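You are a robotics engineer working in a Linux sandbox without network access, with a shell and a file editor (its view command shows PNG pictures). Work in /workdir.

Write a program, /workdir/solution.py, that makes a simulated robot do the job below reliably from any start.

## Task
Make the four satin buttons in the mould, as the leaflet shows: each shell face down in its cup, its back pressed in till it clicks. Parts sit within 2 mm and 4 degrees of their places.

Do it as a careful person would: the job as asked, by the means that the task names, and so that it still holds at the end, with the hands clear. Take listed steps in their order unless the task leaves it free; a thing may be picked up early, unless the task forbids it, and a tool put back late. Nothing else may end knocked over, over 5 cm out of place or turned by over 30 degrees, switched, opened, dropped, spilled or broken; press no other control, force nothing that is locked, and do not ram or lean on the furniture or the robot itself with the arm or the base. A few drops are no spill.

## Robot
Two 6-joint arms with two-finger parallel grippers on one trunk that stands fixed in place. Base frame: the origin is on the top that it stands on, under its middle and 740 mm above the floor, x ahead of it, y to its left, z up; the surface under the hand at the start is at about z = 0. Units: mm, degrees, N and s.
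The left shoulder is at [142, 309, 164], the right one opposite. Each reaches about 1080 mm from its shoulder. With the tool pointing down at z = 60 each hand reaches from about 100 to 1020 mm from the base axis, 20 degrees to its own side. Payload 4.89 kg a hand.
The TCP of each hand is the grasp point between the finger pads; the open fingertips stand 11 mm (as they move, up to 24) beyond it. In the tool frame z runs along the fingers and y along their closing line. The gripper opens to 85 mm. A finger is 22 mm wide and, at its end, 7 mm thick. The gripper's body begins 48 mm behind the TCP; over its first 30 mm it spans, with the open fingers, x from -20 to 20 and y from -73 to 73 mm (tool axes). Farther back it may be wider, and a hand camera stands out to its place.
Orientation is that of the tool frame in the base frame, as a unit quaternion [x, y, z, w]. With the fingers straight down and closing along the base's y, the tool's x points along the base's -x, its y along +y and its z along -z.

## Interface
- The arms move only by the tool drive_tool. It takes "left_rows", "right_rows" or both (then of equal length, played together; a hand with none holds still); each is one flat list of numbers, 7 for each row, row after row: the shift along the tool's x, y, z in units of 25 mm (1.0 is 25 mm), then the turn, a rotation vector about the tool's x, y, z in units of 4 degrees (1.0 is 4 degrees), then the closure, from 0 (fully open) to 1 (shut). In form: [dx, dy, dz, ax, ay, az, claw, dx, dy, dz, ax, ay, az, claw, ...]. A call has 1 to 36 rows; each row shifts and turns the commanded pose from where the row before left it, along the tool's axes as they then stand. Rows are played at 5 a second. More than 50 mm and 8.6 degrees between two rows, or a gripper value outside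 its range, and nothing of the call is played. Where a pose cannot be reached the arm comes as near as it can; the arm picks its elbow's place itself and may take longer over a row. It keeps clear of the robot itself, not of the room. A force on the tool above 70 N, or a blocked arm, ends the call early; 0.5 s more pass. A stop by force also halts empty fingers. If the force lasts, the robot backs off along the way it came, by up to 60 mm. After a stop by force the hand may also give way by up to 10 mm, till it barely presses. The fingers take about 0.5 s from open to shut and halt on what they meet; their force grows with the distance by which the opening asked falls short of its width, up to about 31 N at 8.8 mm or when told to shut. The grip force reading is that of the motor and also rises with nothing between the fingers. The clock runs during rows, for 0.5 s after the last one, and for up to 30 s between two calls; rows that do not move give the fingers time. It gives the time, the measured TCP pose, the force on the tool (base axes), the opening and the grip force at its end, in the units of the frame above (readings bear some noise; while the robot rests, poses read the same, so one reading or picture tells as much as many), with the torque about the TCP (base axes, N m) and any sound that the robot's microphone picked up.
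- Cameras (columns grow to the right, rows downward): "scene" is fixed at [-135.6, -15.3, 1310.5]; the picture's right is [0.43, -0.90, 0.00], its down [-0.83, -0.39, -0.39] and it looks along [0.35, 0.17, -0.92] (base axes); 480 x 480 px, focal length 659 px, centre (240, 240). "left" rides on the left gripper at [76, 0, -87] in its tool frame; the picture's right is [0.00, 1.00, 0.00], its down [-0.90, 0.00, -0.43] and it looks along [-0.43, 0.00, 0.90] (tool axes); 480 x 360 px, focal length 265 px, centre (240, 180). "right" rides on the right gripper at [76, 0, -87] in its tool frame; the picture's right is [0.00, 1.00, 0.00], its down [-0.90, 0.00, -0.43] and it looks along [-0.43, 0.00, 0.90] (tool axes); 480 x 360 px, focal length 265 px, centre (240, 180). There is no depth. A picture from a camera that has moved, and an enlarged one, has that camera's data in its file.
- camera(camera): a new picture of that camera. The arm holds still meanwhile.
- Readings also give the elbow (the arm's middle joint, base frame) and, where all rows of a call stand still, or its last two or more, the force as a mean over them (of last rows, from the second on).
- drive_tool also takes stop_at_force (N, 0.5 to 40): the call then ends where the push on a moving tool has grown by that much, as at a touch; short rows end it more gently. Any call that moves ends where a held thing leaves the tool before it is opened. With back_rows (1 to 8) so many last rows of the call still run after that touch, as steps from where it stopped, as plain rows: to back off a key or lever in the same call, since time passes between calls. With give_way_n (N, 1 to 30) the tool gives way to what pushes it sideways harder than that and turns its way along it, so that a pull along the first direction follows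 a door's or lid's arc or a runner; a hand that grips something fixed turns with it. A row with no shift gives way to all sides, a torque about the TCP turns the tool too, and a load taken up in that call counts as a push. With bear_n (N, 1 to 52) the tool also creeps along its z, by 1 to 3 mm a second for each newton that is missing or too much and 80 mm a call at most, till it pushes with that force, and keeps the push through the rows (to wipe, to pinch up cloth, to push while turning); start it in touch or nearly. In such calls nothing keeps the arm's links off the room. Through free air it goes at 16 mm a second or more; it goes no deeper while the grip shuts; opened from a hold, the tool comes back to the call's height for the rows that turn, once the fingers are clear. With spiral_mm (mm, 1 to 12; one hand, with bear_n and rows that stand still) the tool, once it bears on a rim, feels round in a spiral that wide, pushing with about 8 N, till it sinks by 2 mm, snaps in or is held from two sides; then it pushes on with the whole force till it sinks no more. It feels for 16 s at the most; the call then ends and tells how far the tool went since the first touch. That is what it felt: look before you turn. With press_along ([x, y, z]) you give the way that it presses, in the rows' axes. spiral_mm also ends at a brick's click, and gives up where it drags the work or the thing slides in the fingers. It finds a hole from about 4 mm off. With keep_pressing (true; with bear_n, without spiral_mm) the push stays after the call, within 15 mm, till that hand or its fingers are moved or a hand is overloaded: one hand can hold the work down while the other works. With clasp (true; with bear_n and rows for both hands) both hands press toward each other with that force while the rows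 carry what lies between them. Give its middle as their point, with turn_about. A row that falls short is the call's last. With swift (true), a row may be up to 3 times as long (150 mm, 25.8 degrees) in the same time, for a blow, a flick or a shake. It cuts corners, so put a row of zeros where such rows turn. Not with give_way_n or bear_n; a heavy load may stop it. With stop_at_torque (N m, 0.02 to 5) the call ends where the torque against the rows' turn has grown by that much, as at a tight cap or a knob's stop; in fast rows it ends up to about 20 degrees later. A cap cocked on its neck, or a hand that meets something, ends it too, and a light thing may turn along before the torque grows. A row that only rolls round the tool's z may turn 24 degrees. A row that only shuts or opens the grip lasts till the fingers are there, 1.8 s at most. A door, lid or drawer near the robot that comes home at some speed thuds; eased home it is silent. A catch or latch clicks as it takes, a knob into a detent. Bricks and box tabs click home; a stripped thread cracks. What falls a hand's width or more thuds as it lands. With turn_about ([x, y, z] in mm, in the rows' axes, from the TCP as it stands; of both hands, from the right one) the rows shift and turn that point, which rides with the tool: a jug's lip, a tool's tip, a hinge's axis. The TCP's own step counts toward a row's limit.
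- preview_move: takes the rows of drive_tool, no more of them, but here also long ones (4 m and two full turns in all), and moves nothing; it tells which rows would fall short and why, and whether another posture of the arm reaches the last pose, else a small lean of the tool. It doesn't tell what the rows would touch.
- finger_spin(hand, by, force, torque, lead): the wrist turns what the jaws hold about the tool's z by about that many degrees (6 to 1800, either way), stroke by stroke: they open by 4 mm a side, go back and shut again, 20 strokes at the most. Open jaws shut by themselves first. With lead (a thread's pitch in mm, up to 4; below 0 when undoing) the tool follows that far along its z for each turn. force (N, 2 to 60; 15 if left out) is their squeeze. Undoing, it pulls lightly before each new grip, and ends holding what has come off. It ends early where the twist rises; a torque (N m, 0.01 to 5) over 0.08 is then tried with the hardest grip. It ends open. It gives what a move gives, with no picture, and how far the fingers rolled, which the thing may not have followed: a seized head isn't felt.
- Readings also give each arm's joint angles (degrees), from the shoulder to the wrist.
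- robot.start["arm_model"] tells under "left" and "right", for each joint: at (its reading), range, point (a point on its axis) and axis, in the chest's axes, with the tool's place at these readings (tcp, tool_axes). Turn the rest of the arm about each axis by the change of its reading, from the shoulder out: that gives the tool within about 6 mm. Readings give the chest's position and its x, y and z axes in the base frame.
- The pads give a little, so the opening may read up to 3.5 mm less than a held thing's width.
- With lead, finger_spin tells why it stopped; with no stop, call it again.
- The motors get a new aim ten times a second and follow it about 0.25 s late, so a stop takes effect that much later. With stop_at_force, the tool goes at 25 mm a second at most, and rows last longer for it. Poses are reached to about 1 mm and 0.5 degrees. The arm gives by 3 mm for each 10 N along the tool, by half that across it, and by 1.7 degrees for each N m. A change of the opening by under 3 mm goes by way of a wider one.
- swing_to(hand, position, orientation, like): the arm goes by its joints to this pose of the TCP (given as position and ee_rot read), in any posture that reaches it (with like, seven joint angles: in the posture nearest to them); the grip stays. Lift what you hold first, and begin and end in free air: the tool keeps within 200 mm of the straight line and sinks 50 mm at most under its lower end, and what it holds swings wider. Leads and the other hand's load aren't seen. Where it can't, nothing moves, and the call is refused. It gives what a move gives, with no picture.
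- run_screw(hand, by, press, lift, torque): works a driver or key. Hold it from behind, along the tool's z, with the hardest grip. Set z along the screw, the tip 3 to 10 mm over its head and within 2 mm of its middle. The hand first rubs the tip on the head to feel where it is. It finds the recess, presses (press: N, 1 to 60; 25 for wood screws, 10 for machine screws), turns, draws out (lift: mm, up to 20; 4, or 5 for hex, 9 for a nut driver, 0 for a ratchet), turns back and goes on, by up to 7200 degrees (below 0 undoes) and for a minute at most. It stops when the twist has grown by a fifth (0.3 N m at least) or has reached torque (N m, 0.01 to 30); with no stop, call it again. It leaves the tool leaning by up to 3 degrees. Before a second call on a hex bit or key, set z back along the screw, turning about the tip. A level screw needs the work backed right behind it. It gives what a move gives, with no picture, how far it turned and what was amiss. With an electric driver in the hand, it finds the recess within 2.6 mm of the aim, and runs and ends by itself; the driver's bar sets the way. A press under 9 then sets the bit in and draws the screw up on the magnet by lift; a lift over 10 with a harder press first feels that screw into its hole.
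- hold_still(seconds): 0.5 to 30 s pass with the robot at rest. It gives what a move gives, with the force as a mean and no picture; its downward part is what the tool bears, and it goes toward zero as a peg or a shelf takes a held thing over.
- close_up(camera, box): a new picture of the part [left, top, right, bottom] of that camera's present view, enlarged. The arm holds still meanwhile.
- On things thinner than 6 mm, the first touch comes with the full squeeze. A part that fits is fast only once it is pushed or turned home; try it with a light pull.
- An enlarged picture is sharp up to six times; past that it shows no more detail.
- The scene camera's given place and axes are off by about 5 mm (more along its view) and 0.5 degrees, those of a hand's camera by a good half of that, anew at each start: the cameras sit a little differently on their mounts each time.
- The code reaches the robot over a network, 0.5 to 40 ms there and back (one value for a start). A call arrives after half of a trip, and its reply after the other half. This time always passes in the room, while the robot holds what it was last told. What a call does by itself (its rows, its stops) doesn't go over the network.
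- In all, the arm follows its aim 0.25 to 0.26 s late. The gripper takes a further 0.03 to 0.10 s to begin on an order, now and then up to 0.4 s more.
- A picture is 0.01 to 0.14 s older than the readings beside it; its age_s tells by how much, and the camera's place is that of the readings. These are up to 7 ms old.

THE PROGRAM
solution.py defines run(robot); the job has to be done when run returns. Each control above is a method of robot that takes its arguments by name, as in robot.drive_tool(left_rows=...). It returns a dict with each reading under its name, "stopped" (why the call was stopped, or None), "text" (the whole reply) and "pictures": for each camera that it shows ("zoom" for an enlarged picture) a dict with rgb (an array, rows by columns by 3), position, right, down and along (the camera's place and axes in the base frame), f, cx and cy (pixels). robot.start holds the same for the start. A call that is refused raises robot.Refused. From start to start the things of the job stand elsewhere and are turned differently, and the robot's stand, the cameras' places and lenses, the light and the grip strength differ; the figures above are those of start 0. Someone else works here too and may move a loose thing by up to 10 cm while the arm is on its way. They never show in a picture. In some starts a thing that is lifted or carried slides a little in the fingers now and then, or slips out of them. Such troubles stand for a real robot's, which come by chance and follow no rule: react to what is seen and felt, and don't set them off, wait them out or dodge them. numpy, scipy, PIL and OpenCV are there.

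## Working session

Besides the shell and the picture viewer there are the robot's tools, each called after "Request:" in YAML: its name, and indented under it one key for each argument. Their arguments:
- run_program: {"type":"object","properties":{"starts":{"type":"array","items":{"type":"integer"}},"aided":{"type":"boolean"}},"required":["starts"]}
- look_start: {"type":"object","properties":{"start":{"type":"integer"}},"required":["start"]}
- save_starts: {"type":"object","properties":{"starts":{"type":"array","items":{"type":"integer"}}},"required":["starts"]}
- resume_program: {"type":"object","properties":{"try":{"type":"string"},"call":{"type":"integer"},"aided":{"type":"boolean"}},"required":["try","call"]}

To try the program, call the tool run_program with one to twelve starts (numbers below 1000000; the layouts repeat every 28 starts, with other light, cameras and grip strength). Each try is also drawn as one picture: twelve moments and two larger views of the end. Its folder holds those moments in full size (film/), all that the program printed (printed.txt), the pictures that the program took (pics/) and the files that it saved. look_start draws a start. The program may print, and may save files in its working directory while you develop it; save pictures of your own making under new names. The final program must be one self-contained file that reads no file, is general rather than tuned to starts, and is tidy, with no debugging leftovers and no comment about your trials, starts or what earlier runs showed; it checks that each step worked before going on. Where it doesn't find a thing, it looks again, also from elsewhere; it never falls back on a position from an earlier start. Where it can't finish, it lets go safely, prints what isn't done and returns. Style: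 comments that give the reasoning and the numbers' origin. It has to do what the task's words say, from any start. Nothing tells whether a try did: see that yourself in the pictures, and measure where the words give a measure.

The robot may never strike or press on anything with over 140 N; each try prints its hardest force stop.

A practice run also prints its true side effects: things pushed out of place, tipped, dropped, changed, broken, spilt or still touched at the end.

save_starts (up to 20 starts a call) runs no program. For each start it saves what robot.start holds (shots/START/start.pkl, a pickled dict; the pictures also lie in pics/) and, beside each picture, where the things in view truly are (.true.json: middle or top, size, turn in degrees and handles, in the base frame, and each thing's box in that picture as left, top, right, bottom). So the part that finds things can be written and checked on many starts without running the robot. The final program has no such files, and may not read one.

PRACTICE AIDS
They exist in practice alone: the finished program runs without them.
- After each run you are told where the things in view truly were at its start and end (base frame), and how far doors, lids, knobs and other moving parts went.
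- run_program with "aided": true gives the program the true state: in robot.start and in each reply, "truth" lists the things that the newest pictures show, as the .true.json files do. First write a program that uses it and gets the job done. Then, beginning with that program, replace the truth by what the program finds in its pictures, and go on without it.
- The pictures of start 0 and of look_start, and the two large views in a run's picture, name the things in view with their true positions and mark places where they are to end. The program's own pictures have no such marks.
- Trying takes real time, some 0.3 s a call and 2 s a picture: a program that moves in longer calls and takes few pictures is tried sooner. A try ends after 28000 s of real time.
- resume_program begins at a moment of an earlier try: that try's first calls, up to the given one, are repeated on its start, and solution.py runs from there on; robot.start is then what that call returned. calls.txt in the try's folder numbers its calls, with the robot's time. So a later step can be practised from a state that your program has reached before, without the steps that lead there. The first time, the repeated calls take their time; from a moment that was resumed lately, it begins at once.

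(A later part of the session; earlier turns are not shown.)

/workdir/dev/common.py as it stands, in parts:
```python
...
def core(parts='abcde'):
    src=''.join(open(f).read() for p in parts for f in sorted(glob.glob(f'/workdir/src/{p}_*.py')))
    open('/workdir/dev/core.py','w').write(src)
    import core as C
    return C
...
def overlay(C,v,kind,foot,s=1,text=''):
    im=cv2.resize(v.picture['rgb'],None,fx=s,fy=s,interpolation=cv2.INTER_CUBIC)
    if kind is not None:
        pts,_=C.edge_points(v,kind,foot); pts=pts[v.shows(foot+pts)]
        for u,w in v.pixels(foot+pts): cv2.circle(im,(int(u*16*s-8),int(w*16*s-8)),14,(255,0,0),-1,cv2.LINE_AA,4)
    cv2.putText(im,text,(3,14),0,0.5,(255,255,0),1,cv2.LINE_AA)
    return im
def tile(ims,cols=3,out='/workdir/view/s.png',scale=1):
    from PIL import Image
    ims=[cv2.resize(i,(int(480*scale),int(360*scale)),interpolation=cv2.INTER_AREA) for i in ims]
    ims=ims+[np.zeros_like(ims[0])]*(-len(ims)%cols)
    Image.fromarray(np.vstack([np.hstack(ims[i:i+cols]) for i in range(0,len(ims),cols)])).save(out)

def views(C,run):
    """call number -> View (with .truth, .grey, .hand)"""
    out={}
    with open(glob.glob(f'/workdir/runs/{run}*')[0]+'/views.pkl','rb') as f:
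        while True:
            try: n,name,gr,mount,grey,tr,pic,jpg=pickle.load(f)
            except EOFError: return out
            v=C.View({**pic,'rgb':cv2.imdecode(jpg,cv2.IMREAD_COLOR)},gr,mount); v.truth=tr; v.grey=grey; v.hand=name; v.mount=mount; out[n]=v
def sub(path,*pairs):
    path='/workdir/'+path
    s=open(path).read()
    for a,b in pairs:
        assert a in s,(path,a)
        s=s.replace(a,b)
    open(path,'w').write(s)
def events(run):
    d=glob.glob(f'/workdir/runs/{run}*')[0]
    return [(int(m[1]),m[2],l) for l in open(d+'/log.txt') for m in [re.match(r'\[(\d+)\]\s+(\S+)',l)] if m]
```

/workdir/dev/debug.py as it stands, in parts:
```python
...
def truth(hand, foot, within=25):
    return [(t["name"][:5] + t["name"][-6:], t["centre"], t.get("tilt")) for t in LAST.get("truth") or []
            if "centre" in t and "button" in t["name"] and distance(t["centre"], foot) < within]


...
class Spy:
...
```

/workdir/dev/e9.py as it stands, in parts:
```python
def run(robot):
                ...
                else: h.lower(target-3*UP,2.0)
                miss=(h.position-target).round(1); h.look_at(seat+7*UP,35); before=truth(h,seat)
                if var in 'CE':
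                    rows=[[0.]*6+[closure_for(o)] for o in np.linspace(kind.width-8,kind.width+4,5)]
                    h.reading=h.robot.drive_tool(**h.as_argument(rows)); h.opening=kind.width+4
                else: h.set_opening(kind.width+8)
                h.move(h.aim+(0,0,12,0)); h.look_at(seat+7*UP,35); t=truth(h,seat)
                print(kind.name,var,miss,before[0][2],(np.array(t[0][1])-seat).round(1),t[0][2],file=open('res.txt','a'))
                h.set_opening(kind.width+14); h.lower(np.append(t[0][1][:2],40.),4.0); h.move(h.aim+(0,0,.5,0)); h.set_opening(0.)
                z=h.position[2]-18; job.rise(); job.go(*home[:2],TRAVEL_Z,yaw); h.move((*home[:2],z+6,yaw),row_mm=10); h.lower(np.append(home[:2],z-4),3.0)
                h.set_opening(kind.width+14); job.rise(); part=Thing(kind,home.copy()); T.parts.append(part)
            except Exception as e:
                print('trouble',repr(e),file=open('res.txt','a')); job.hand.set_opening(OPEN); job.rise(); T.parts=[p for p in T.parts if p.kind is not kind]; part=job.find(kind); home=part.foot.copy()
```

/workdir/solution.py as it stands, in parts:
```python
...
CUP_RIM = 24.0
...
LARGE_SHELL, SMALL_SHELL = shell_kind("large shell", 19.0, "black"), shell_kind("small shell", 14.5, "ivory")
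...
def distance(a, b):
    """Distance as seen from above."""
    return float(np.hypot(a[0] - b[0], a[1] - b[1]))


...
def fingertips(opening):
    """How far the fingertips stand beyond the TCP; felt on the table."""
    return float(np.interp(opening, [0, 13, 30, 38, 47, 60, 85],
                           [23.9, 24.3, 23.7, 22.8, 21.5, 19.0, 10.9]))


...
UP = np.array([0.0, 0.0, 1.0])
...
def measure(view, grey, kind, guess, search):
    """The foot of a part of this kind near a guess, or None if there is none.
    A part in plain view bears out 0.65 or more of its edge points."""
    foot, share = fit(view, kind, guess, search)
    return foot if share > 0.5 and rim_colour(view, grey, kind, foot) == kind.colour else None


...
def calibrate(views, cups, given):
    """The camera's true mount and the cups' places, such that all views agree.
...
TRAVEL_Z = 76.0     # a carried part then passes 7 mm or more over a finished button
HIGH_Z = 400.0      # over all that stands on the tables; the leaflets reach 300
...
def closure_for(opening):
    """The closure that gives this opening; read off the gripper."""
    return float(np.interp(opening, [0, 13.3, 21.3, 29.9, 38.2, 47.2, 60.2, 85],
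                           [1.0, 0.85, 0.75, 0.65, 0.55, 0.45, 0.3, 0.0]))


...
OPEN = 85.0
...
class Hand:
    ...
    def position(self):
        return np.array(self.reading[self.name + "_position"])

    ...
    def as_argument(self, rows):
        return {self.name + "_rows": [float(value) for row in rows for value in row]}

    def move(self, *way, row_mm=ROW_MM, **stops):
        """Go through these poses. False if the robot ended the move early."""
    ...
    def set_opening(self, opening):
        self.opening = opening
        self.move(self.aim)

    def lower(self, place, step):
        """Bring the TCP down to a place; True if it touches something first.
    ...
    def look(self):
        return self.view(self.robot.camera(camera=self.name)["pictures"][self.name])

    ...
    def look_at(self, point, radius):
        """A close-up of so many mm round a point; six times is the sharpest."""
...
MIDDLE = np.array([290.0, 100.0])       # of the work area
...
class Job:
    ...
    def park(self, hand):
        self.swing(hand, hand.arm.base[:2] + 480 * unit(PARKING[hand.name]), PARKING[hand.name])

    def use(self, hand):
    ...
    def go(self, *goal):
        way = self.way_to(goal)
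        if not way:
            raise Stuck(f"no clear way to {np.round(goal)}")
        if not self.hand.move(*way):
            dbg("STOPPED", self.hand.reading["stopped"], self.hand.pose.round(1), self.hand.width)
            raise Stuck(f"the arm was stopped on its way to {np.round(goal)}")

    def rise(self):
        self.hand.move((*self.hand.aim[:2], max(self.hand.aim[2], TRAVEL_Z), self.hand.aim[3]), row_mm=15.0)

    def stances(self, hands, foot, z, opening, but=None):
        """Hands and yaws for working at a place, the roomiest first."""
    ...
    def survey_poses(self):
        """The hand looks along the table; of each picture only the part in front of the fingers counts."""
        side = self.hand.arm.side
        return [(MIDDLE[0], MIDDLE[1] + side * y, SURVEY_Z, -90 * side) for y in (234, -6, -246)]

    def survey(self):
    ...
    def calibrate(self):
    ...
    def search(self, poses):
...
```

```bash
cd /workdir; grep -n -B6 -A3 "70 N\|above\|blocked\|too high" runs/018_start75/moves.txt | cut -c1-260 | head -14; sed -n 60,72p runs/018_start75/moves.txt | cut -c1-230
```

```text
64-64 drive_tool 3 [310.9, 138.1, 48.3] [0.5, 0.0, -0.7] 42.8 0.1 63.2 []
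65-65 drive_tool 3 [310.9, 138.4, 43.8] [-0.2, 0.4, 0.3] 42.8 0.1 64.3 []
66-66 drive_tool 3 [310.9, 138.2, 40.9] [0.2, -0.2, -0.2] 42.8 0.1 65.5 []
67-67 drive_tool 3 [311.5, 139.0, 39.4] [0.9, -0.6, -0.4] 42.8 0.0 66.6 []
68-68 drive_tool 3 [311.5, 139.0, 39.4] [-0.3, 0.3, -0.1] 42.8 0.0 67.7 []
69-69 drive_tool 3 [311.3, 139.3, 39.5] [-3.3, 4.0, 0.5] 38.5 25.0 69.0 []
70:70 drive_tool 5 [311.2, 138.9, 40.4] [0.1, 1.3, -2.2] 38.5 24.3 70.2 ['stops so far: 1, the hardest at 70 N', 'stopped in row 4 (right hand): the force on the tool passed its limit at 70 N (the readings are from after the stop); the commanded pose is now th
71-71 preview_move 1 None None None None None ['every row is in reach']
72-72 drive_tool 5 [311.7, 138.3, 39.7] [-1.9, 2.9, -0.5] 38.5 24.6 71.1 ['stops so far: 2, the hardest at 76 N', 'stopped in row 2 (right hand): the force on the tool passed its limit at 76 N (the readings are from after the stop); the commanded pose is now t
73-73 drive_tool 3 [312.2, 138.1, 39.9] [-0.1, -0.1, -0.7] 84.9 0.0 72.3 ['stops so far: 2, the hardest at 76 N']
--
113-113 drive_tool 3 [311.1, 137.6, 50.3] [0.5, 0.4, 0.0] 43.2 0.1 107.0 ['stops so far: 2, the hardest at 76 N']
114-114 drive_tool 3 [311.0, 139.2, 46.7] [0.0, 0.2, 0.0] 43.2 0.0 108.1 ['stops so far: 2, the hardest at 76 N']
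115-115 drive_tool 3 [310.9, 137.8, 42.5] [0.5, -0.3, -0.6] 43.2 0.1 109.2 ['stops so far: 2, the hardest at 76 N']
60 close_up 0 None None None None None ['2.71 times; it has an f, cx and cy of its own']
61 drive_tool 3 [309.7, 137.1, 60.3] [0.2, -0.2, 0.5] 42.8 0.1 59.8 []
62 drive_tool 3 [311.2, 137.1, 56.1] [-0.1, -0.5, -0.3] 42.8 0.1 61.0 []
63 drive_tool 3 [310.1, 137.7, 52.1] [-0.3, 0.1, -0.2] 42.8 0.0 62.1 []
64 drive_tool 3 [310.9, 138.1, 48.3] [0.5, 0.0, -0.7] 42.8 0.1 63.2 []
65 drive_tool 3 [310.9, 138.4, 43.8] [-0.2, 0.4, 0.3] 42.8 0.1 64.3 []
66 drive_tool 3 [310.9, 138.2, 40.9] [0.2, -0.2, -0.2] 42.8 0.1 65.5 []
67 drive_tool 3 [311.5, 139.0, 39.4] [0.9, -0.6, -0.4] 42.8 0.0 66.6 []
68 drive_tool 3 [311.5, 139.0, 39.4] [-0.3, 0.3, -0.1] 42.8 0.0 67.7 []
69 drive_tool 3 [311.3, 139.3, 39.5] [-3.3, 4.0, 0.5] 38.5 25.0 69.0 []
70 drive_tool 5 [311.2, 138.9, 40.4] [0.1, 1.3, -2.2] 38.5 24.3 70.2 ['stops so far: 1, the hardest at 70 N', 'stopped in row 4 (right hand): the force on the tool passed its limit at 70 N (the readings are from after the stop); t
71 preview_move 1 None None None None None ['every row is in reach']
72 drive_tool 5 [311.7, 138.3, 39.7] [-1.9, 2.9, -0.5] 38.5 24.6 71.1 ['stops so far: 2, the hardest at 76 N', 'stopped in row 2 (right hand): the force on the tool passed its limit at 76 N (the readings are from after the stop); 
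```

```bash
cd /workdir; cd dev; python3 - <<'E'
from common import *
sub('dev/e9.py',("h.lower(np.append(t[0][1][:2],40.),4.0); h.move(h.aim+(0,0,.5,0)); h.set_opening(0.)","h.lower(np.append(t[0][1][:2],CUP_RIM+0.5+fingertips(kind.width)),4.0); h.set_opening(0.)"))
E
cd ..; cat src/[a-f]_*.py dev/debug.py dev/e9.py > solution.py
```

```text
(no output)
```

Request:
run_program:
  starts: [75,81]
  aided: true

```text
start 75: the program ran to its end; ended at 1571 s after 1537 calls; force stops 0; side effects: none; picture: runs/019_start75/film.png
truly, at the start (base frame, mm): large satin button shell middle [182.0, 79.0, 6.0], turned -91.0 degrees; large satin button shell middle [205.0, 175.0, 6.0], turned -105.0 degrees; small satin button shell middle [308.0, 335.0, 6.0], turned 61.0 degrees; small satin button shell middle [385.0, 64.0, 6.0], turned 76.0 degrees; large button back middle [253.0, -55.0, 7.0], turned 35.0 degrees; large button back middle [379.0, 147.0, 7.0], turned -93.0 degrees; small button back middle [145.0, 1.0, 7.0], turned 149.0 degrees; small button back middle [266.0, 11.0, 7.0], turned -27.0 degrees; leaflet middle [565.0, 119.0, 133.0], turned -103.0 degrees; black ostrich plume middle [448.0, 722.0, 6.0], turned -178.0 degrees; black ostrich plume middle [526.0, 722.0, 6.0], turned 179.0 degrees; gold cuff button middle [595.0, 685.0, 6.0], turned 90.0 degrees; white ostrich plume middle [378.0, 722.0, 6.0], turned 177.0 degrees; flap template middle [300.0, -145.0, 11.0], turned -178.0 degrees; cloth weight middle [480.0, -265.0, 15.0], turned 90.0 degrees; collar template middle [315.0, -250.0, 11.0], turned 2.0 degrees
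truly, at the end (base frame, mm): large satin button shell middle [319.0, 315.0, 11.0], turned -37.0 degrees; large satin button shell middle [223.0, 252.0, 6.0], turned -102.0 degrees; small satin button shell middle [299.0, 332.0, 6.0], turned 96.0 degrees; large button back middle [379.0, 147.0, 7.0], turned -93.0 degrees; small button back middle [145.0, 1.0, 7.0], turned 149.0 degrees; small button back middle [266.0, 11.0, 7.0], turned -27.0 degrees; leaflet middle [565.0, 119.0, 133.0], turned -103.0 degrees

start 81: the program crashed; ended at 773 s after 886 calls; force stops 0; side effects: none; picture: runs/019_start81/film.png
truly, at the start (base frame, mm): large satin button shell middle [382.0, 201.0, 6.0], turned 31.0 degrees; large satin button shell middle [487.0, -108.0, 6.0], turned -169.0 degrees; small satin button shell middle [392.0, -59.0, 6.0], turned -68.0 degrees; small satin button shell middle [158.0, -130.0, 6.0], turned -101.0 degrees; large button back middle [235.0, 122.0, 7.0], turned -44.0 degrees; large button back middle [133.0, -13.0, 7.0], turned -67.0 degrees; small button back middle [202.0, 60.0, 7.0], turned 94.0 degrees; small button back middle [212.0, -8.0, 7.0], turned -79.0 degrees; leaflet middle [557.0, 163.0, 133.0], turned -84.0 degrees; gold cuff button middle [595.0, 585.0, 6.0], turned 90.0 degrees; black ostrich plume middle [526.0, 622.0, 6.0], turned 179.0 degrees; cloth weight middle [480.0, -365.0, 15.0], turned 90.0 degrees; black ostrich plume middle [448.0, 622.0, 6.0], turned -178.0 degrees; flap template middle [300.0, -245.0, 11.0], turned -178.0 degrees; white ostrich plume middle [378.0, 622.0, 6.0], turned 177.0 degrees
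truly, at the end (base frame, mm): large satin button shell middle [486.0, -109.0, 6.0], turned 10.0 degrees; large satin button shell middle [484.0, -114.0, 15.0], turned -166.0 degrees; small satin button shell middle [393.0, -59.0, 14.0], turned -69.0 degrees; small satin button shell middle [392.0, -59.0, 6.0], turned -114.0 degrees; large button back middle [235.0, 122.0, 7.0], turned -44.0 degrees; large button back middle [133.0, -13.0, 7.0], turned -67.0 degrees; small button back middle [202.0, 60.0, 7.0], turned 94.0 degrees; small button back middle [212.0, -8.0, 7.0], turned -79.0 degrees; leaflet middle [557.0, 163.0, 133.0], turned -84.0 degrees; white ostrich plume middle [378.0, 622.0, 6.0], turned 177.0 degrees
Traceback (most recent call last):
  File "solution.py", line 1000, in run
    job.pick(part); h=job.hand; yaw=h.aim[3]
    ~~~~~~~~^^^^^^
  File "solution.py", line 829, in pick
    raise Stuck(f"a {kind.name} is no longer where it was")
<run_path>.Stuck: a large shell is no longer where it was

During handling of the above exception, another exception occurred:

Traceback (most recent call last):
  File "solution.py", line 1017, in run
    print('trouble',repr(e),file=open('res.txt','a')); job.hand.set_opening(OPEN); job.rise(); T.parts=[p for p in T.parts if p.kind is not kind]; part=job.find(kind); home=part.foot.copy()
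                                                                                                                                                        ~~~~~~~~^^^^^^
  File "solution.py", line 806, in find
    raise Stuck(f"no {kind.name} was found")
<run_path>.Stuck: no large shell was found
```

```bash
cd /workdir; cat > dev/r9.py <<'E'
import sys,glob,re,collections,numpy as np
D=collections.defaultdict(list)
for f in glob.glob(f'/workdir/runs/{sys.argv[1]}*/res.txt'):
    for l in open(f):
        if l.startswith('trouble'): print(l.strip()); continue
        n=[float(x) for x in re.findall(r'-?\d+\.?\d*',l)]
        D[' '.join(l.split()[:3])].append(f'z{n[2]:.1f}:{n[3]:.0f}>{n[7]:.0f}')
for k in sorted(D): print(k,*D[k])
E
python3 dev/r9.py 019
```

```text
trouble Stuck('a large shell is no longer where it was')
trouble Stuck('a large shell is no longer where it was')
trouble Stuck('a small shell is no longer where it was')
trouble Stuck('the arm was stopped on its way to [310.  38.  76.  89.]')
trouble Stuck('a small shell is no longer where it was')
trouble Stuck('a small shell is no longer where it was')
trouble Stuck('a small shell is no longer where it was')
trouble Stuck('a small shell is no longer where it was')
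trouble Stuck('a small shell is no longer where it was')
trouble Stuck('a small shell is no longer where it was')
trouble Stuck('a small shell is no longer where it was')
trouble Stuck('a small shell is no longer where it was')
trouble Stuck('a small shell is no longer where it was')
trouble Stuck('a small shell is no longer where it was')
trouble Stuck('the arm was stopped on its way to [310.  96.  76.  36.]')
trouble Stuck('a large shell is no longer where it was')
large shell A z2.1:1>4 z2.2:0>2 z2.2:0>2 z2.5:0>0 z1.4:2>2 z11.0:13>13
large shell B z3.2:2>5 z3.3:0>0 z3.3:0>3 z3.3:1>0 z3.9:3>3
large shell C z2.1:0>3 z3.3:0>0 z1.9:0>3 z2.2:1>2 z1.5:2>0
large shell D z1.0:0>0 z1.8:1>3 z0.0:0>0 z0.1:0>0
large shell E z-0.0:0>0 z-0.1:0>0 z1.9:1>3
small shell A z2.3:0>4 z1.8:0>5 z1.8:0>4 z2.1:5>0 z1.6:4>3 z1.9:0>0
small shell B z2.6:6>3 z3.2:2>4 z3.8:1>4 z4.0:0>3 z3.4:3>0 z3.9:2>0
small shell C z1.8:2>3 z2.4:2>0 z1.7:2>3 z2.0:1>0 z2.2:2>0 z2.2:0>0
small shell D z1.2:0>3 z-0.1:0>0 z-0.2:0>0 z0.6:0>0 z1.3:0>4
small shell E z-0.1:0>0 z-0.4:0>0 z-0.0:0>0 z-0.2:2>0 z9.8:2>3
```

```bash
cd /workdir; for s in 75 81; do echo == $s; cut -c1-70 runs/019_start$s/res.txt | grep -n -B1 trouble | head -20; grep -n "STOPPED\|seen None" -B2 runs/019_start$s/log.txt | cut -c1-200 | head -24; done
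```

```text
== 75
38-large shell C [ 0.2 -0.5  2.2] 1 [ 0.8 -0.1  6. ] 2
39:trouble Stuck('a large shell is no longer where it was')
40:trouble Stuck('a large shell is no longer where it was')
124-[1465]  seen ('large shell', array([177.3,  84.8,   0. ])) [('large shell', [178.0, 85.0, 6.0], 0)]
125-[1497] pick large shell [182.9  78.7   0. ] right 46 room 17
126:[1500]  seen None [('large shell', [189.0, 72.0, 55.0], 1)]
--
131-[1516] pick large shell [205.9 174.7   0. ] right 94 room 27
132-[1519]  seen ('large shell', array([205.1, 174.7,   0. ])) [('large shell', [205.0, 175.0, 6.0], 0)]
133:[1521]  seen None []
== 81
4-small shell D [0.2 0.4 1.3] 0 [-0.   1.1  6. ] 4
5:trouble Stuck('a small shell is no longer where it was')
--
8-small shell C [-0.2  0.   2.2] 0 [-0.   0.1  6. ] 0
9:trouble Stuck('the arm was stopped on its way to [310.  38.  76.  89.]
10-small shell E [-0.4 -0.1  9.8] 2 [-1.   0.1 15. ] 3
11:trouble Stuck('a small shell is no longer where it was')
12:trouble Stuck('a small shell is no longer where it was')
13:trouble Stuck('a small shell is no longer where it was')
14:trouble Stuck('a small shell is no longer where it was')
15:trouble Stuck('a small shell is no longer where it was')
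16:trouble Stuck('a small shell is no longer where it was')
17:trouble Stuck('a small shell is no longer where it was')
18:trouble Stuck('a small shell is no longer where it was')
19:trouble Stuck('a small shell is no longer where it was')
20:trouble Stuck('a small shell is no longer where it was')
--
24-large shell D [-0.2  0.1  0.1] 0 [-0.1 -0.2  6. ] 0
25:trouble Stuck('the arm was stopped on its way to [310.  96.  76.  36.]
26-large shell A [-0.6 -0.9 11. ] 13 [-3.1  5.8  8. ] 13
22-[155]  seen ('small shell', array([ 158.6, -130.7,    0. ])) [('small shell', [159.0, -130.0, 6.0], 0)]
23-[190] pick small shell [ 158.7 -129.6    0. ] right 90 room 34
24:[193]  seen None [('small shell', [166.0, -131.0, 6.0], 0)]
--
37-[317]  seen ('small shell', array([ 167.6, -130.1,    0. ])) [('small shell', [168.0, -130.0, 6.0], 0)]
38-[319]  seen ('small shell', array([ 167.6, -130.3,    0. ])) [('small shell', [168.0, -130.0, 6.0], 0)]
39:[327] STOPPED stopped in row 7 (right hand): the held thing left the tool; the commanded pose is now the measured one [310.3  37.4  76.2  88.9] 0.0
--
51-[386] pick small shell [392.7 -59.5   0. ] right 121 room 16
52-[389]  seen ('small shell', array([392.3, -58.3,   0. ])) [('small shell', [393.0, -59.0, 14.0], 1), ('small shell', [392.0, -59.0, 6.0], 0)]
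53:[391]  seen None [('small shell', [393.0, -59.0, 14.0], 1), ('small shell', [392.0, -59.0, 6.0], 0)]
--
63-[412] pick small shell [395.3 -56.    0. ] right 92 room 13
64-[415]  seen ('small shell', array([392.7, -58.5,   0. ])) [('small shell', [393.0, -59.0, 14.0], 1), ('small shell', [392.0, -59.0, 6.0], 0)]
65:[417]  seen None [('small shell', [393.0, -59.0, 14.0], 1), ('small shell', [392.0, -59.0, 6.0], 0)]
--
76-[439] pick small shell [395.3 -55.9   0. ] right 92 room 13
77-[442]  seen ('small shell', array([392.6, -58.4,   0. ])) [('small shell', [393.0, -59.0, 14.0], 1), ('small shell', [392.0, -59.0, 6.0], 0)]
78:[444]  seen None [('small shell', [393.0, -59.0, 14.0], 1), ('small shell', [392.0, -59.0, 6.0], 0)]
--
88-[465] pick small shell [395.8 -55.9   0. ] right 92 room 15
89-[468]  seen ('small shell', array([392.5, -58.8,   0. ])) [('small shell', [393.0, -59.0, 14.0], 1), ('small shell', [392.0, -59.0, 6.0], 0)]
90:[470]  seen None [('small shell', [393.0, -59.0, 14.0], 1), ('small shell', [392.0, -59.0, 6.0], 0)]
--
```

```bash
cd /workdir; sed -n 1488,1523p runs/019_start75/moves.txt | grep -v preview | cut -c1-150; tail -12 runs/019_start75/log.txt | cut -c1-200; cat > dev/t5.py <<'E'
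from common import *
C=core()
V=views(C,'019_start75'); W=views(C,'019_start81')
print([n for n in V if n>1480],[n for n in W if 320<n<360])
tile([overlay(C,V[n],None,None,1,str(n)) for n in V if 1480<n<1525][:8],cols=4,scale=0.7)
E
cd dev; python3 t5.py
```

```text
1488 drive_tool 4 [310.2, 195.9, 75.4] [-0.7, -0.5, -0.8] 37.1 24.9 1534.6 []
1490 drive_tool 6 [183.3, 77.8, 76.0] [-0.1, 0.0, 0.0] 37.1 24.7 1536.4 []
1491 drive_tool 7 [183.2, 78.5, 36.4] [-0.8, 0.1, -0.1] 37.1 24.8 1538.3 []
1492 drive_tool 3 [182.6, 79.4, 33.1] [-0.4, -0.1, -0.3] 37.1 24.5 1539.4 []
1493 drive_tool 3 [183.5, 78.5, 30.1] [0.5, -0.2, -0.2] 37.1 25.0 1540.6 []
1494 drive_tool 3 [183.5, 78.6, 29.8] [-0.5, 0.3, 0.8] 37.1 24.9 1541.5 ["stopped in row 2 (right hand): the force on the tool changed by as much as w
1495 drive_tool 3 [183.5, 78.6, 29.7] [-0.7, -0.9, 0.0] 51.1 0.1 1542.8 []
1496 drive_tool 6 [183.8, 77.8, 75.0] [0.4, -0.6, 0.6] 51.1 0.1 1544.5 []
1499 drive_tool 3 [183.7, 77.7, 74.9] [0.1, 0.3, 0.8] 51.1 0.0 1545.8 []
1500 close_up 0 None None None None None ['3.29 times; it has an f, cx and cy of its own']
1501 drive_tool 3 [183.1, 78.6, 75.0] [0.0, 0.2, -0.6] 85.4 0.1 1547.3 []
1502 drive_tool 3 [183.1, 78.6, 75.0] [-0.3, -0.6, 0.1] 85.4 0.0 1548.5 []
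1504 drive_tool 10 [292.7, -134.5, 341.0] [-0.2, -0.1, -0.4] 85.4 0.1 1551.0 []
1505 camera 0 None None None None None ['taken']
1506 close_up 0 None None None None None ['6.00 times; it has an f, cx and cy of its own']
1507 close_up 0 None None None None None ['6.00 times; it has an f, cx and cy of its own']
1509 drive_tool 8 [292.5, 105.6, 339.4] [0.0, 0.3, -0.3] 85.4 0.1 1553.4 []
1510 camera 0 None None None None None ['taken']
1511 close_up 0 None None None None None ['6.00 times; it has an f, cx and cy of its own']
1513 drive_tool 8 [293.3, 347.4, 338.0] [-0.3, -0.4, 0.8] 85.4 0.0 1555.7 ['heard: thud']
1514 camera 0 None None None None None ['taken']
1515 close_up 0 None None None None None ['6.00 times; it has an f, cx and cy of its own']
1518 drive_tool 10 [207.5, 175.5, 75.9] [0.2, 0.1, -0.6] 51.3 0.1 1558.4 []
1519 close_up 0 None None None None None ['3.30 times; it has an f, cx and cy of its own']
1520 drive_tool 5 [204.8, 175.2, 46.7] [-0.3, 0.4, 0.1] 51.3 0.1 1559.9 []
1521 close_up 0 None None None None None ['2.81 times; it has an f, cx and cy of its own']
1522 drive_tool 3 [204.8, 175.2, 46.7] [0.3, 0.7, -0.2] 85.0 0.0 1561.5 []
1523 drive_tool 4 [205.3, 174.8, 77.4] [-0.1, -0.2, -0.1] 85.0 0.2 1562.8 []
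[1506] spot [206. 176.] ('large shell', array([205.9, 174.7,   0. ]))
[1507] spot [310.  44.] None
[1511] spot [310.  46.] None
[1515] spot [320. 314.] ('large shell', array([319.5, 315.9,   0. ]))
[1516] pick large shell [205.9 174.7   0. ] right 94 room 27
[1519]  seen ('large shell', array([205.1, 174.7,   0. ])) [('large shell', [205.0, 175.0, 6.0], 0)]
[1521]  seen None []
[1527] spot [224. 254.] ('large shell', array([223.9, 251.5,   0. ]))
[1528] spot [312.  44.] None
[1529] spot [ 0. 52.] None
[1533] spot [310.  44.] None
[1537] spot [320. 314.] ('small back', array([319.7, 314. ,   0. ]))
[1482, 1500, 1505, 1506, 1507, 1510, 1511, 1514, 1515, 1519, 1521, 1526, 1527, 1528, 1529, 1532, 1533, 1536, 1537] [332, 333, 334, 335, 336, 339, 340, 341, 344, 345, 346, 350, 352]
```

View /workdir/view/s.png

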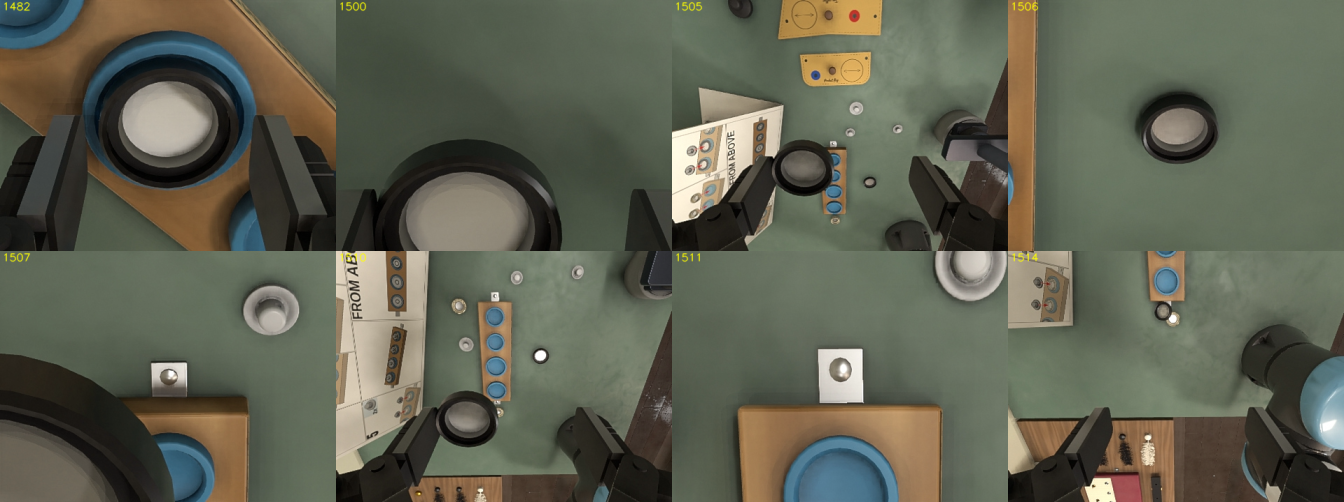

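```bash
cd /workdir; cat > dev/t7.py <<'E'
from common import *
for s in (75,81):
    ev=events(f'019_start{s}'); out=[]
    mv={int(l.split()[0]):l for l in open(f'/workdir/runs/019_start{s}/moves.txt')}
    for (n,e,l),(n2,e2,l2) in zip(ev,ev[1:]):
        if e=='pick' and e2=='seen':
            nums=lambda t:[float(x) for x in re.findall(r'-?\d+\.?\d*',t)]
            p=nums(l)[1:3]; 
            if '[(' not in l2: continue
            t=nums(l2[l2.index('[(',8):])[:2]
            w=mv[n-2].split(']')[2].split()[:2] if 'drive' in mv[n-2] else mv[n-3].split(']')[2].split()[:2]
            w=mv[n-2].split(']')[2].split()[:2]
            out.append(f"{l.split()[2][0]}{np.hypot(p[0]-t[0],p[1]-t[1]):.0f}({w[0]})")
    print(s,*out)
E
cd dev; python3 t7.py; cd ..; grep -h "hold grip" runs/017*/log.txt | awk '{for(i=1;i<=NF;i++) if($i=="w") printf "%s ",$(i+1)}' | tr ' ' '\n' | sort -n | uniq -c | awk '{printf "%s:%s ",$2,$1}'; for s in 75 76 77 78 79 80 81 82; do grep -h drive_tool runs/017_start$s/moves.txt | sed 's/.*\] \([0-9.]* [0-9.]*\) [0-9.]* \[.*/\1/' | awk '$2>10{s+=$2;n++}END{printf "%.0f ",s/n}'; done
```

```text
11.4:1 11.5:4 11.6:3 11.7:4 11.8:3 11.9:2 12.0:7 12.1:3 12.2:3 12.3:1 12.5:1 28.5:2 28.7:2 28.8:7 28.9:3 29.0:1 29.1:2 37.4:1 37.5:1 37.6:1 37.8:3 37.9:1 38.0:2 38.1:2 38.2:2 38.3:3 25 43 30 31 37 26 24 24 Traceback (most recent call last):
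  File "/workdir/dev/t7.py", line 11, in <module>
    w=mv[n-2].split(']')[2].split()[:2] if 'drive' in mv[n-2] else mv[n-3].split(']')[2].split()[:2]
                                                                   ~~~~~~~~~~~~~~~~~~^^^
IndexError: list index out of range
```

```bash
cd /workdir/dev; python3 - <<'E'
from common import *
nums=lambda t:[float(x) for x in re.findall(r'-?\d+\.?\d*',t)]
for s in (75,81):
    ev=events(f'019_start{s}'); out=[]
    mv={int(l.split()[0]):l for l in open(f'/workdir/runs/019_start{s}/moves.txt')}
    for (n,e,l),(n2,e2,l2) in zip(ev,ev[1:]):
        if e=='pick' and e2=='seen' and '[(' in l2:
            p=nums(l)[1:3]; t=nums(l2[l2.index('[(',8):])[:2]
            ws=[nums(mv[k])[8] for k in range(n-6,n) if 'drive' in mv[k]]
            out.append(f"{l.split()[2][0]}{np.hypot(p[0]-t[0],p[1]-t[1]):.0f}({min(ws,default=0)})")
    print(s,*out)
E
```

```text
75 s1(0) s1(29.2) s2(29.0) s1(28.4) s1(28.4) s1(28.4) s2(28.6) s1(28.9) s1(28.3) s1(28.1) s1(27.9) s1(28.1) s1(28.5) s8(29.0) s1(28.4) s1(28.7) s1(28.1) s1(27.9) s1(28.2) s1(28.1) l1(28.1) l1(37.3) l1(37.6) l1(37.0) l3(36.8) l7(36.5) l5(36.8) l1(36.9) l4(36.9) l1(36.8) l1(37.1) l6(36.9) l0(37.0) l7(37.0) l2(36.8) l7(37.0) l3(36.7) l8(36.9) l9(37.1) l1(85.4)
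81 s1(0) s1(28.4) s1(28.2) s1(28.3) s7(28.1) s1(85.1) s0(27.8) s1(28.0) s1(28.2) s1(85.0) s1(28.7) s4(85.2) s4(85.1) s4(85.4) s4(85.2) s4(85.2) s4(85.0) s4(85.5) s4(85.3) s4(85.3) l1(85.1) l1(37.6) l6(37.5) l0(36.9) l1(37.1) l1(85.3) l1(38.5)
```

```bash
cd /workdir; cat > dev/e10.py <<'E'


def run(robot):
    job=Job(Spy(robot)); R,L=job.hands; T=job.table
    for h in job.hands: h.move((*h.aim[:2],HIGH_Z,h.aim[3]))
    job.park(L); job.use(R); job.survey(); job.calibrate(); job.search(job.survey_poses())
    h=R
    for kind,reps in ((LARGE_SHELL,6),(SMALL_SHELL,3)):
        part=min((p for p in T.parts if p.kind is kind),key=lambda p:distance(p.foot,MIDDLE-(100,0)))
        foot=part.foot.copy(); yaw=job.stances([h],foot,27,kind.width+30,part)[0][1]
        h.opening=kind.width+14; job.go(*foot[:2],TRAVEL_Z,yaw); h.move((*foot[:2],48,yaw),row_mm=10)
        foot=measure(h.look_at(foot+5*UP,35),h.grey,kind,foot,6.)
        for rep in range(reps):
          for tip in (4.,6.5):
           for squeeze in (30,5,2.5):
            for staged in (0,1):
                h.move((*foot[:2],tip+fingertips(kind.width)+5,yaw),row_mm=10); h.lower(np.append(foot[:2],tip+fingertips(kind.width)),5.)
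                z=h.position[2]-fingertips(kind.width)
                h.set_opening(max(kind.width-squeeze,0)); w=h.width; f=h.reading['right_grasp_force']
                h.move(h.aim+(0,0,25,0),h.aim+(0,0,1.5,0),row_mm=12); p=h.position.copy()
                if staged:
                    rows=[[0.]*6+[closure_for(o)] for o in np.linspace(kind.width-min(8,squeeze),kind.width+4,5)]
                    h.reading=h.robot.drive_tool(**h.as_argument(rows))
                h.set_opening(kind.width+14); h.move(h.aim+(0,0,18,0))
                new=measure(h.look_at(foot+5*UP,45),h.grey,kind,np.append(p[:2],0),10.)
                if new is None:
                    print('lost',kind.name,tip,squeeze,staged,truth(h,foot,100),file=open('res.txt','a'))
                    h.set_opening(OPEN); h.move(h.aim+(0,0,10,0),h.aim,h.aim+(0,0,10,0),h.aim); h.look(); t=[t for t in truth(h,foot,100) if t[0]==kind.name[:5]+' shell']; t=min(t,key=lambda t:distance(t[1],foot))
                    if t[1][2]>8 or t[2]>10: print('lost for good',t,file=open('res.txt','a')); return
                    foot=np.append(t[1][:2],0); h.set_opening(kind.width+14); continue
                print(kind.name,tip,squeeze,staged,round(z,1),w,f,round(((new-p)@h.axes)[1],1),file=open('res.txt','a'))
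                foot=new
        job.rise()
E
cat src/[a-f]_*.py dev/debug.py dev/e10.py > solution.py;  cat > dev/r10.py <<'E'
import sys,glob,re,collections,numpy as np
D=collections.defaultdict(list)
for f in glob.glob(f'/workdir/runs/{sys.argv[1]}*/res.txt'):
    for l in open(f):
        if l.startswith('lost'): print(l.strip()[:200]); continue
        D[' '.join(l.split()[:5])].append([float(x) for x in l.split()[5:]])
for k in sorted(D): a=np.array(D[k]); print(k,a[:,:3].mean(0).round(1),np.sort(np.abs(a[:,3]))[::-1])
E
```

```text
(no output)
```

Request:
run_program:
  starts: [75,76]
  aided: true

```text
start 75: the program ran to its end; ended at 446 s after 367 calls; force stops 0; side effects: bt shell0 is still touched; picture: runs/020_start75/film.png
truly, at the start (base frame, mm): large satin button shell middle [182.0, 79.0, 6.0], turned -91.0 degrees; large satin button shell middle [205.0, 175.0, 6.0], turned -105.0 degrees; small satin button shell middle [308.0, 335.0, 6.0], turned 61.0 degrees; small satin button shell middle [385.0, 64.0, 6.0], turned 76.0 degrees; large button back middle [253.0, -55.0, 7.0], turned 35.0 degrees; large button back middle [379.0, 147.0, 7.0], turned -93.0 degrees; small button back middle [145.0, 1.0, 7.0], turned 149.0 degrees; small button back middle [266.0, 11.0, 7.0], turned -27.0 degrees; leaflet middle [565.0, 119.0, 133.0], turned -103.0 degrees; black ostrich plume middle [448.0, 722.0, 6.0], turned -178.0 degrees; black ostrich plume middle [526.0, 722.0, 6.0], turned 179.0 degrees; gold cuff button middle [595.0, 685.0, 6.0], turned 90.0 degrees; white ostrich plume middle [378.0, 722.0, 6.0], turned 177.0 degrees; flap template middle [300.0, -145.0, 11.0], turned -178.0 degrees; cloth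 weight middle [480.0, -265.0, 15.0], turned 90.0 degrees; collar template middle [315.0, -250.0, 11.0], turned 2.0 degrees
truly, at the end (base frame, mm): large satin button shell middle [175.0, 78.0, 38.0], turned -99.0 degrees; large satin button shell middle [205.0, 175.0, 6.0], turned -105.0 degrees; small satin button shell middle [308.0, 335.0, 6.0], turned 61.0 degrees; small satin button shell middle [385.0, 64.0, 6.0], turned 76.0 degrees; large button back middle [253.0, -55.0, 7.0], turned 35.0 degrees; small button back middle [145.0, 1.0, 7.0], turned 149.0 degrees; small button back middle [266.0, 11.0, 7.0], turned -27.0 degrees; flap template middle [300.0, -145.0, 11.0], turned -178.0 degrees; collar template middle [315.0, -250.0, 11.0], turned 2.0 degrees; leaflet middle [565.0, 119.0, 133.0], turned -103.0 degrees

start 76: the program ran to its end; ended at 475 s after 391 calls; force stops 0; side effects: bt shell1 is still touched; picture: runs/020_start76/film.png
truly, at the start (base frame, mm): large satin button shell middle [403.0, 230.0, 6.0], turned 147.0 degrees; large satin button shell middle [231.0, 54.0, 6.0], turned -105.0 degrees; small satin button shell middle [198.0, 175.0, 6.0], turned -72.0 degrees; small satin button shell middle [131.0, 137.0, 6.0], turned -121.0 degrees; large button back middle [322.0, -91.0, 7.0], turned -64.0 degrees; large button back middle [207.0, -46.0, 7.0], turned 93.0 degrees; small button back middle [155.0, 48.0, 7.0], turned -132.0 degrees; small button back middle [411.0, 133.0, 7.0], turned -56.0 degrees; leaflet middle [546.0, 143.0, 133.0], turned -91.0 degrees; gold cuff button middle [595.0, 585.0, 6.0], turned 90.0 degrees; black ostrich plume middle [526.0, 622.0, 6.0], turned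 179.0 degrees
truly, at the end (base frame, mm): large satin button shell middle [403.0, 230.0, 6.0], turned 147.0 degrees; large satin button shell middle [219.0, 74.0, 36.0], turned -111.0 degrees; small satin button shell middle [198.0, 175.0, 6.0], turned -72.0 degrees; small satin button shell middle [131.0, 137.0, 6.0], turned -121.0 degrees; large button back middle [207.0, -46.0, 7.0], turned 93.0 degrees; small button back middle [155.0, 48.0, 7.0], turned -132.0 degrees; small button back middle [411.0, 133.0, 7.0], turned -56.0 degrees; flap template middle [300.0, -245.0, 11.0], turned -178.0 degrees; leaflet middle [546.0, 143.0, 133.0], turned -91.0 degrees; collar template middle [315.0, -350.0, 11.0], turned 2.0 degrees
```

```bash
cd /workdir; python3 dev/r10.py 020
```

```text
lost large shell 4.0 30 0 [('large shell', [226.0, 60.0, 27.0], 2), ('largen back', [207.0, -46.0, 7.0], 0), ('smalln back', [155.0, 48.0, 7.0], 0)]
lost for good ('large shell', [219.0, 74.0, 36.0], 2)
lost large shell 6.5 30 0 [('large shell', [192.0, 78.0, 28.0], 3), ('large shell', [205.0, 175.0, 6.0], 0), ('smalln back', [145.0, 1.0, 7.0], 0), ('smalln back', [266.0, 11.0, 7.0], 0)]
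lost for good ('large shell', [175.0, 78.0, 38.0], 4)
large shell 4.0 2.5 0 [ 3.4 37.6  6.7] [0.4 0.3 0.3 0.2 0.2 0.2 0.1 0.1]
large shell 4.0 2.5 1 [ 3.7 37.6  7. ] [1.3 0.3 0.1 0.1 0.  0.  0.  0. ]
large shell 4.0 30 0 [ 3.6 37.8 33.7] [7.1 1.1 1.  1.  0.6 0.1 0.  0. ]
large shell 4.0 30 1 [ 3.8 37.4 33.8] [1.  1.  0.7 0.3 0.3 0.1 0.  0. ]
large shell 4.0 5 0 [ 3.6 37.8 18.3] [7.  1.4 0.4 0.4 0.3 0.2 0.2 0.1]
large shell 4.0 5 1 [ 4.  37.7 18.4] [1.1 0.5 0.2 0.2 0.1 0.1 0.  0. ]
large shell 6.5 2.5 0 [ 5.7 37.3  4.8] [1.  0.4 0.2 0.2 0.1 0.1 0. ]
large shell 6.5 2.5 1 [ 5.9 37.2  4.9] [0.6 0.5 0.4 0.2 0.2 0.1 0. ]
large shell 6.5 30 0 [ 5.9 37.3 35.2] [7.2 3.5 2.  0.7 0.2 0.2 0.2]
large shell 6.5 30 1 [ 6.  37.1 35. ] [2.5 1.2 1.1 1.1 0.2 0.1 0.1]
large shell 6.5 5 0 [ 6.1 37.1 16.9] [1.2 0.8 0.2 0.2 0.1 0.1 0.1]
large shell 6.5 5 1 [ 5.9 37.3 16.7] [1.2 0.3 0.3 0.2 0.1 0.  0. ]
```

```bash
cd /workdir; tail -4 runs/020_start75/calls.txt | cut -c1-150; tail -2 runs/020_start76/calls.txt | cut -c1-100; tail -3 runs/020_start75/moves.txt | cut -c1-150;  cat > dev/e11.py <<'E'


def run(robot):
    print(list(robot.start))
    def go(rows,**k):
        r=robot.drive_tool(right_rows=[float(v) for row in rows for v in row],**k)
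        print(r['right_position'],r['right_grip_width'],r['right_grasp_force'],r['right_wrist_force'],(r['stopped'] or '')[:50]); return r
    def see():
        r=robot.camera(camera='right'); print('   ',[(t['centre'],t['tilt']) for t in r['truth'] if t['name'].startswith('large satin')])
    c=closure_for
    go([[0]*6+[c(o)] for o in (60,46,42,38,34,34)]); see()
    go([[0,0,.16,0,0,0,c(34)]]*12,stop_at_force=4); see()
    go([[0]*6+[c(o)] for o in np.linspace(34,42,5)]); see()
    go([[0]*6+[c(52)]]); see()
    go([[0,0,-.4,0,0,0,c(52)]]*3); see()
E
cat src/[a-f]_*.py dev/e11.py > solution.py
```

```text
364 442.5 s close_up
365 443.9 s drive_tool
366 445.6 s drive_tool
367 445.6 s camera
390 475.4 s drive_tool
391 475.5 s camera
365 drive_tool 3 [199.4, 77.9, 49.0] [0.4, -0.6, 0.9] 85.3 0.1 443.9 []
366 drive_tool 6 [199.4, 78.1, 49.3] [-0.4, -0.8, -0.4] 85.3 0.0 445.6 []
367 camera 0 None None None None None ['taken']
```

Request:
resume_program:
  try: "020_start75"
  call: 367
  aided: true

```text
start 75: the program ran to its end; ended at 454 s after 10 calls; force stops 0; side effects: none; picture: runs/021_start75/film.png
truly, at the start (base frame, mm): large satin button shell middle [182.0, 79.0, 6.0], turned -91.0 degrees; large satin button shell middle [205.0, 175.0, 6.0], turned -105.0 degrees; small satin button shell middle [308.0, 335.0, 6.0], turned 61.0 degrees; small satin button shell middle [385.0, 64.0, 6.0], turned 76.0 degrees; large button back middle [253.0, -55.0, 7.0], turned 35.0 degrees; large button back middle [379.0, 147.0, 7.0], turned -93.0 degrees; small button back middle [145.0, 1.0, 7.0], turned 149.0 degrees; small button back middle [266.0, 11.0, 7.0], turned -27.0 degrees; leaflet middle [565.0, 119.0, 133.0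], turned -103.0 degrees; black ostrich plume middle [448.0, 722.0, 6.0], turned -178.0 degrees; black ostrich plume middle [526.0, 722.0, 6.0], turned 179.0 degrees; gold cuff button middle [595.0, 685.0, 6.0], turned 90.0 degrees; white ostrich plume middle [378.0, 722.0, 6.0], turned 177.0 degrees; flap template middle [300.0, -145.0, 11.0], turned -178.0 degrees; cloth weight middle [480.0, -265.0, 15.0], turned 90.0 degrees; collar template middle [315.0, -250.0, 11.0], turned 2.0 degrees
truly, at the end (base frame, mm): large satin button shell middle [174.0, 78.0, 6.0], turned -102.0 degrees; large satin button shell middle [205.0, 175.0, 6.0], turned -105.0 degrees; small satin button shell middle [308.0, 335.0, 6.0], turned 61.0 degrees; small satin button shell middle [385.0, 64.0, 6.0], turned 76.0 degrees; large button back middle [253.0, -55.0, 7.0], turned 35.0 degrees; large button back middle [379.0, 147.0, 7.0], turned -93.0 degrees; small button back middle [145.0, 1.0, 7.0], turned 149.0 degrees; small button back middle [266.0, 11.0, 7.0], turned -27.0 degrees; flap template middle [300.0, -145.0, 11.0], turned -178.0 degrees; collar template middle [315.0, -250.0, 11.0], turned 2.0 degrees; leaflet middle [565.0, 119.0, 133.0], turned -103.0 degrees
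['stopped', 'text', 'time_s', 'left_position', 'left_ee_rot', 'left_wrist_force', 'left_moment', 'left_grip_width', 'left_grasp_force', 'left_joint angles', 'left_elbow', 'right_position', 'right_ee_rot', 'right_wrist_force', 'right_moment', 'right_grip_width', 'right_grasp_force', 'right_joint angles', 'right_elbow', 'chest position', 'chest axes', 'taken', 'truth', 'pictures', 'arm_model']
[199.3, 77.9, 49.2] 34.0 0.0 [-0.4, 0.2, -0.1] 
    [([174.0, 78.0, 6.0], 0), ([205.0, 175.0, 6.0], 0)]
[201.4, 78.6, 29.8] 34.0 0.1 [0.1, 0.4, 0.7] stopped in row 7 (right hand): the force on the to
    [([174.0, 78.0, 5.0], 0), ([205.0, 175.0, 6.0], 0)]
[200.4, 78.0, 29.9] 41.9 0.1 [0.5, 0.4, 0.0] 
    [([174.0, 78.0, 6.0], 0), ([205.0, 175.0, 6.0], 0)]
[200.4, 78.0, 29.9] 51.3 0.0 [0.4, 0.1, -0.4] 
    [([174.0, 78.0, 6.0], 0), ([205.0, 175.0, 6.0], 0)]
[200.4, 79.1, 59.9] 51.3 0.0 [0.1, -0.8, 0.2] 
    [([174.0, 78.0, 6.0], 0), ([205.0, 175.0, 6.0], 0)]
```

Request:
resume_program:
  try: "020_start76"
  call: 391
  aided: true

```text
start 76: the program ran to its end; ended at 483 s after 10 calls; force stops 0; side effects: bt shell1 is still touched; picture: runs/022_start76/film.png
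truly, at the start (base frame, mm): large satin button shell middle [403.0, 230.0, 6.0], turned 147.0 degrees; large satin button shell middle [231.0, 54.0, 6.0], turned -105.0 degrees; small satin button shell middle [198.0, 175.0, 6.0], turned -72.0 degrees; small satin button shell middle [131.0, 137.0, 6.0], turned -121.0 degrees; large button back middle [322.0, -91.0, 7.0], turned -64.0 degrees; large button back middle [207.0, -46.0, 7.0], turned 93.0 degrees; small button back middle [155.0, 48.0, 7.0], turned -132.0 degrees; small button back middle [411.0, 133.0, 7.0], turned -56.0 degrees; leaflet middle [546.0, 143.0, 133.0], turned -91.0 degrees; gold cuff button middle [595.0, 585.0, 6.0], turned 90.0 degrees; black ostrich plume middle [526.0, 622.0, 6.0], turned 179.0 degrees
truly, at the end (base frame, mm): large satin button shell middle [403.0, 230.0, 6.0], turned 147.0 degrees; large satin button shell middle [226.0, 59.0, 38.0], turned -111.0 degrees; small satin button shell middle [198.0, 175.0, 6.0], turned -72.0 degrees; small satin button shell middle [131.0, 137.0, 6.0], turned -121.0 degrees; large button back middle [322.0, -91.0, 7.0], turned -64.0 degrees; large button back middle [207.0, -46.0, 7.0], turned 93.0 degrees; small button back middle [155.0, 48.0, 7.0], turned -132.0 degrees; small button back middle [411.0, 133.0, 7.0], turned -56.0 degrees; flap template middle [300.0, -245.0, 11.0], turned -178.0 degrees; leaflet middle [546.0, 143.0, 133.0], turned -91.0 degrees; collar template middle [315.0, -350.0, 11.0], turned 2.0 degrees
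['stopped', 'text', 'time_s', 'left_position', 'left_ee_rot', 'left_wrist_force', 'left_moment', 'left_grip_width', 'left_grasp_force', 'left_joint angles', 'left_elbow', 'right_position', 'right_ee_rot', 'right_wrist_force', 'right_moment', 'right_grip_width', 'right_grasp_force', 'right_joint angles', 'right_elbow', 'chest position', 'chest axes', 'taken', 'truth', 'pictures', 'arm_model']
[227.9, 51.1, 46.7] 36.9 12.9 [0.3, 0.0, -0.3] 
    [([403.0, 230.0, 6.0], 0), ([229.0, 52.0, 24.0], 2)]
[227.9, 51.3, 28.3] 36.9 12.7 [0.4, -0.9, 0.5] stopped in row 6 (right hand): the force on the to
    [([403.0, 230.0, 6.0], 0), ([229.0, 52.0, 6.0], 2)]
[227.9, 51.3, 28.2] 42.3 0.0 [-0.2, -0.2, 1.1] 
    [([403.0, 230.0, 6.0], 0), ([228.0, 55.0, 7.0], 1)]
[227.9, 51.3, 28.1] 51.2 0.1 [-0.5, 0.1, 0.5] 
    [([403.0, 230.0, 6.0], 0), ([226.0, 59.0, 8.0], 1)]
[227.7, 51.3, 58.4] 51.2 0.0 [-0.2, 0.1, 0.4] 
    [([403.0, 230.0, 6.0], 0), ([226.0, 59.0, 38.0], 1)]
```

```bash
cd /workdir; cd dev; python3 - <<'E'
from common import *
sub('dev/e10.py',("((LARGE_SHELL,6),(SMALL_SHELL,3))","((LARGE_SHELL,16),(SMALL_SHELL,6))"),("for tip in (4.,6.5)","for tip in (5.,6.5)"),("for squeeze in (30,5,2.5)","for squeeze in (4,2.5)"),("for staged in (0,1)","for staged in (1,)"),
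("h.move((*foot[:2],tip+fingertips(kind.width)+5,yaw),row_mm=10); h.lower(np.append(foot[:2],tip+fingertips(kind.width)),5.)","aimed=foot[:2]+np.random.uniform(-1.2,1.2,2); h.move((*aimed,tip+fingertips(kind.width)+5,yaw),row_mm=10); h.lower(np.append(aimed,tip+fingertips(kind.width)),5.)"))
E
cd ..; cat src/[a-f]_*.py dev/debug.py dev/e10.py > solution.py
```

```text
(no output)
```

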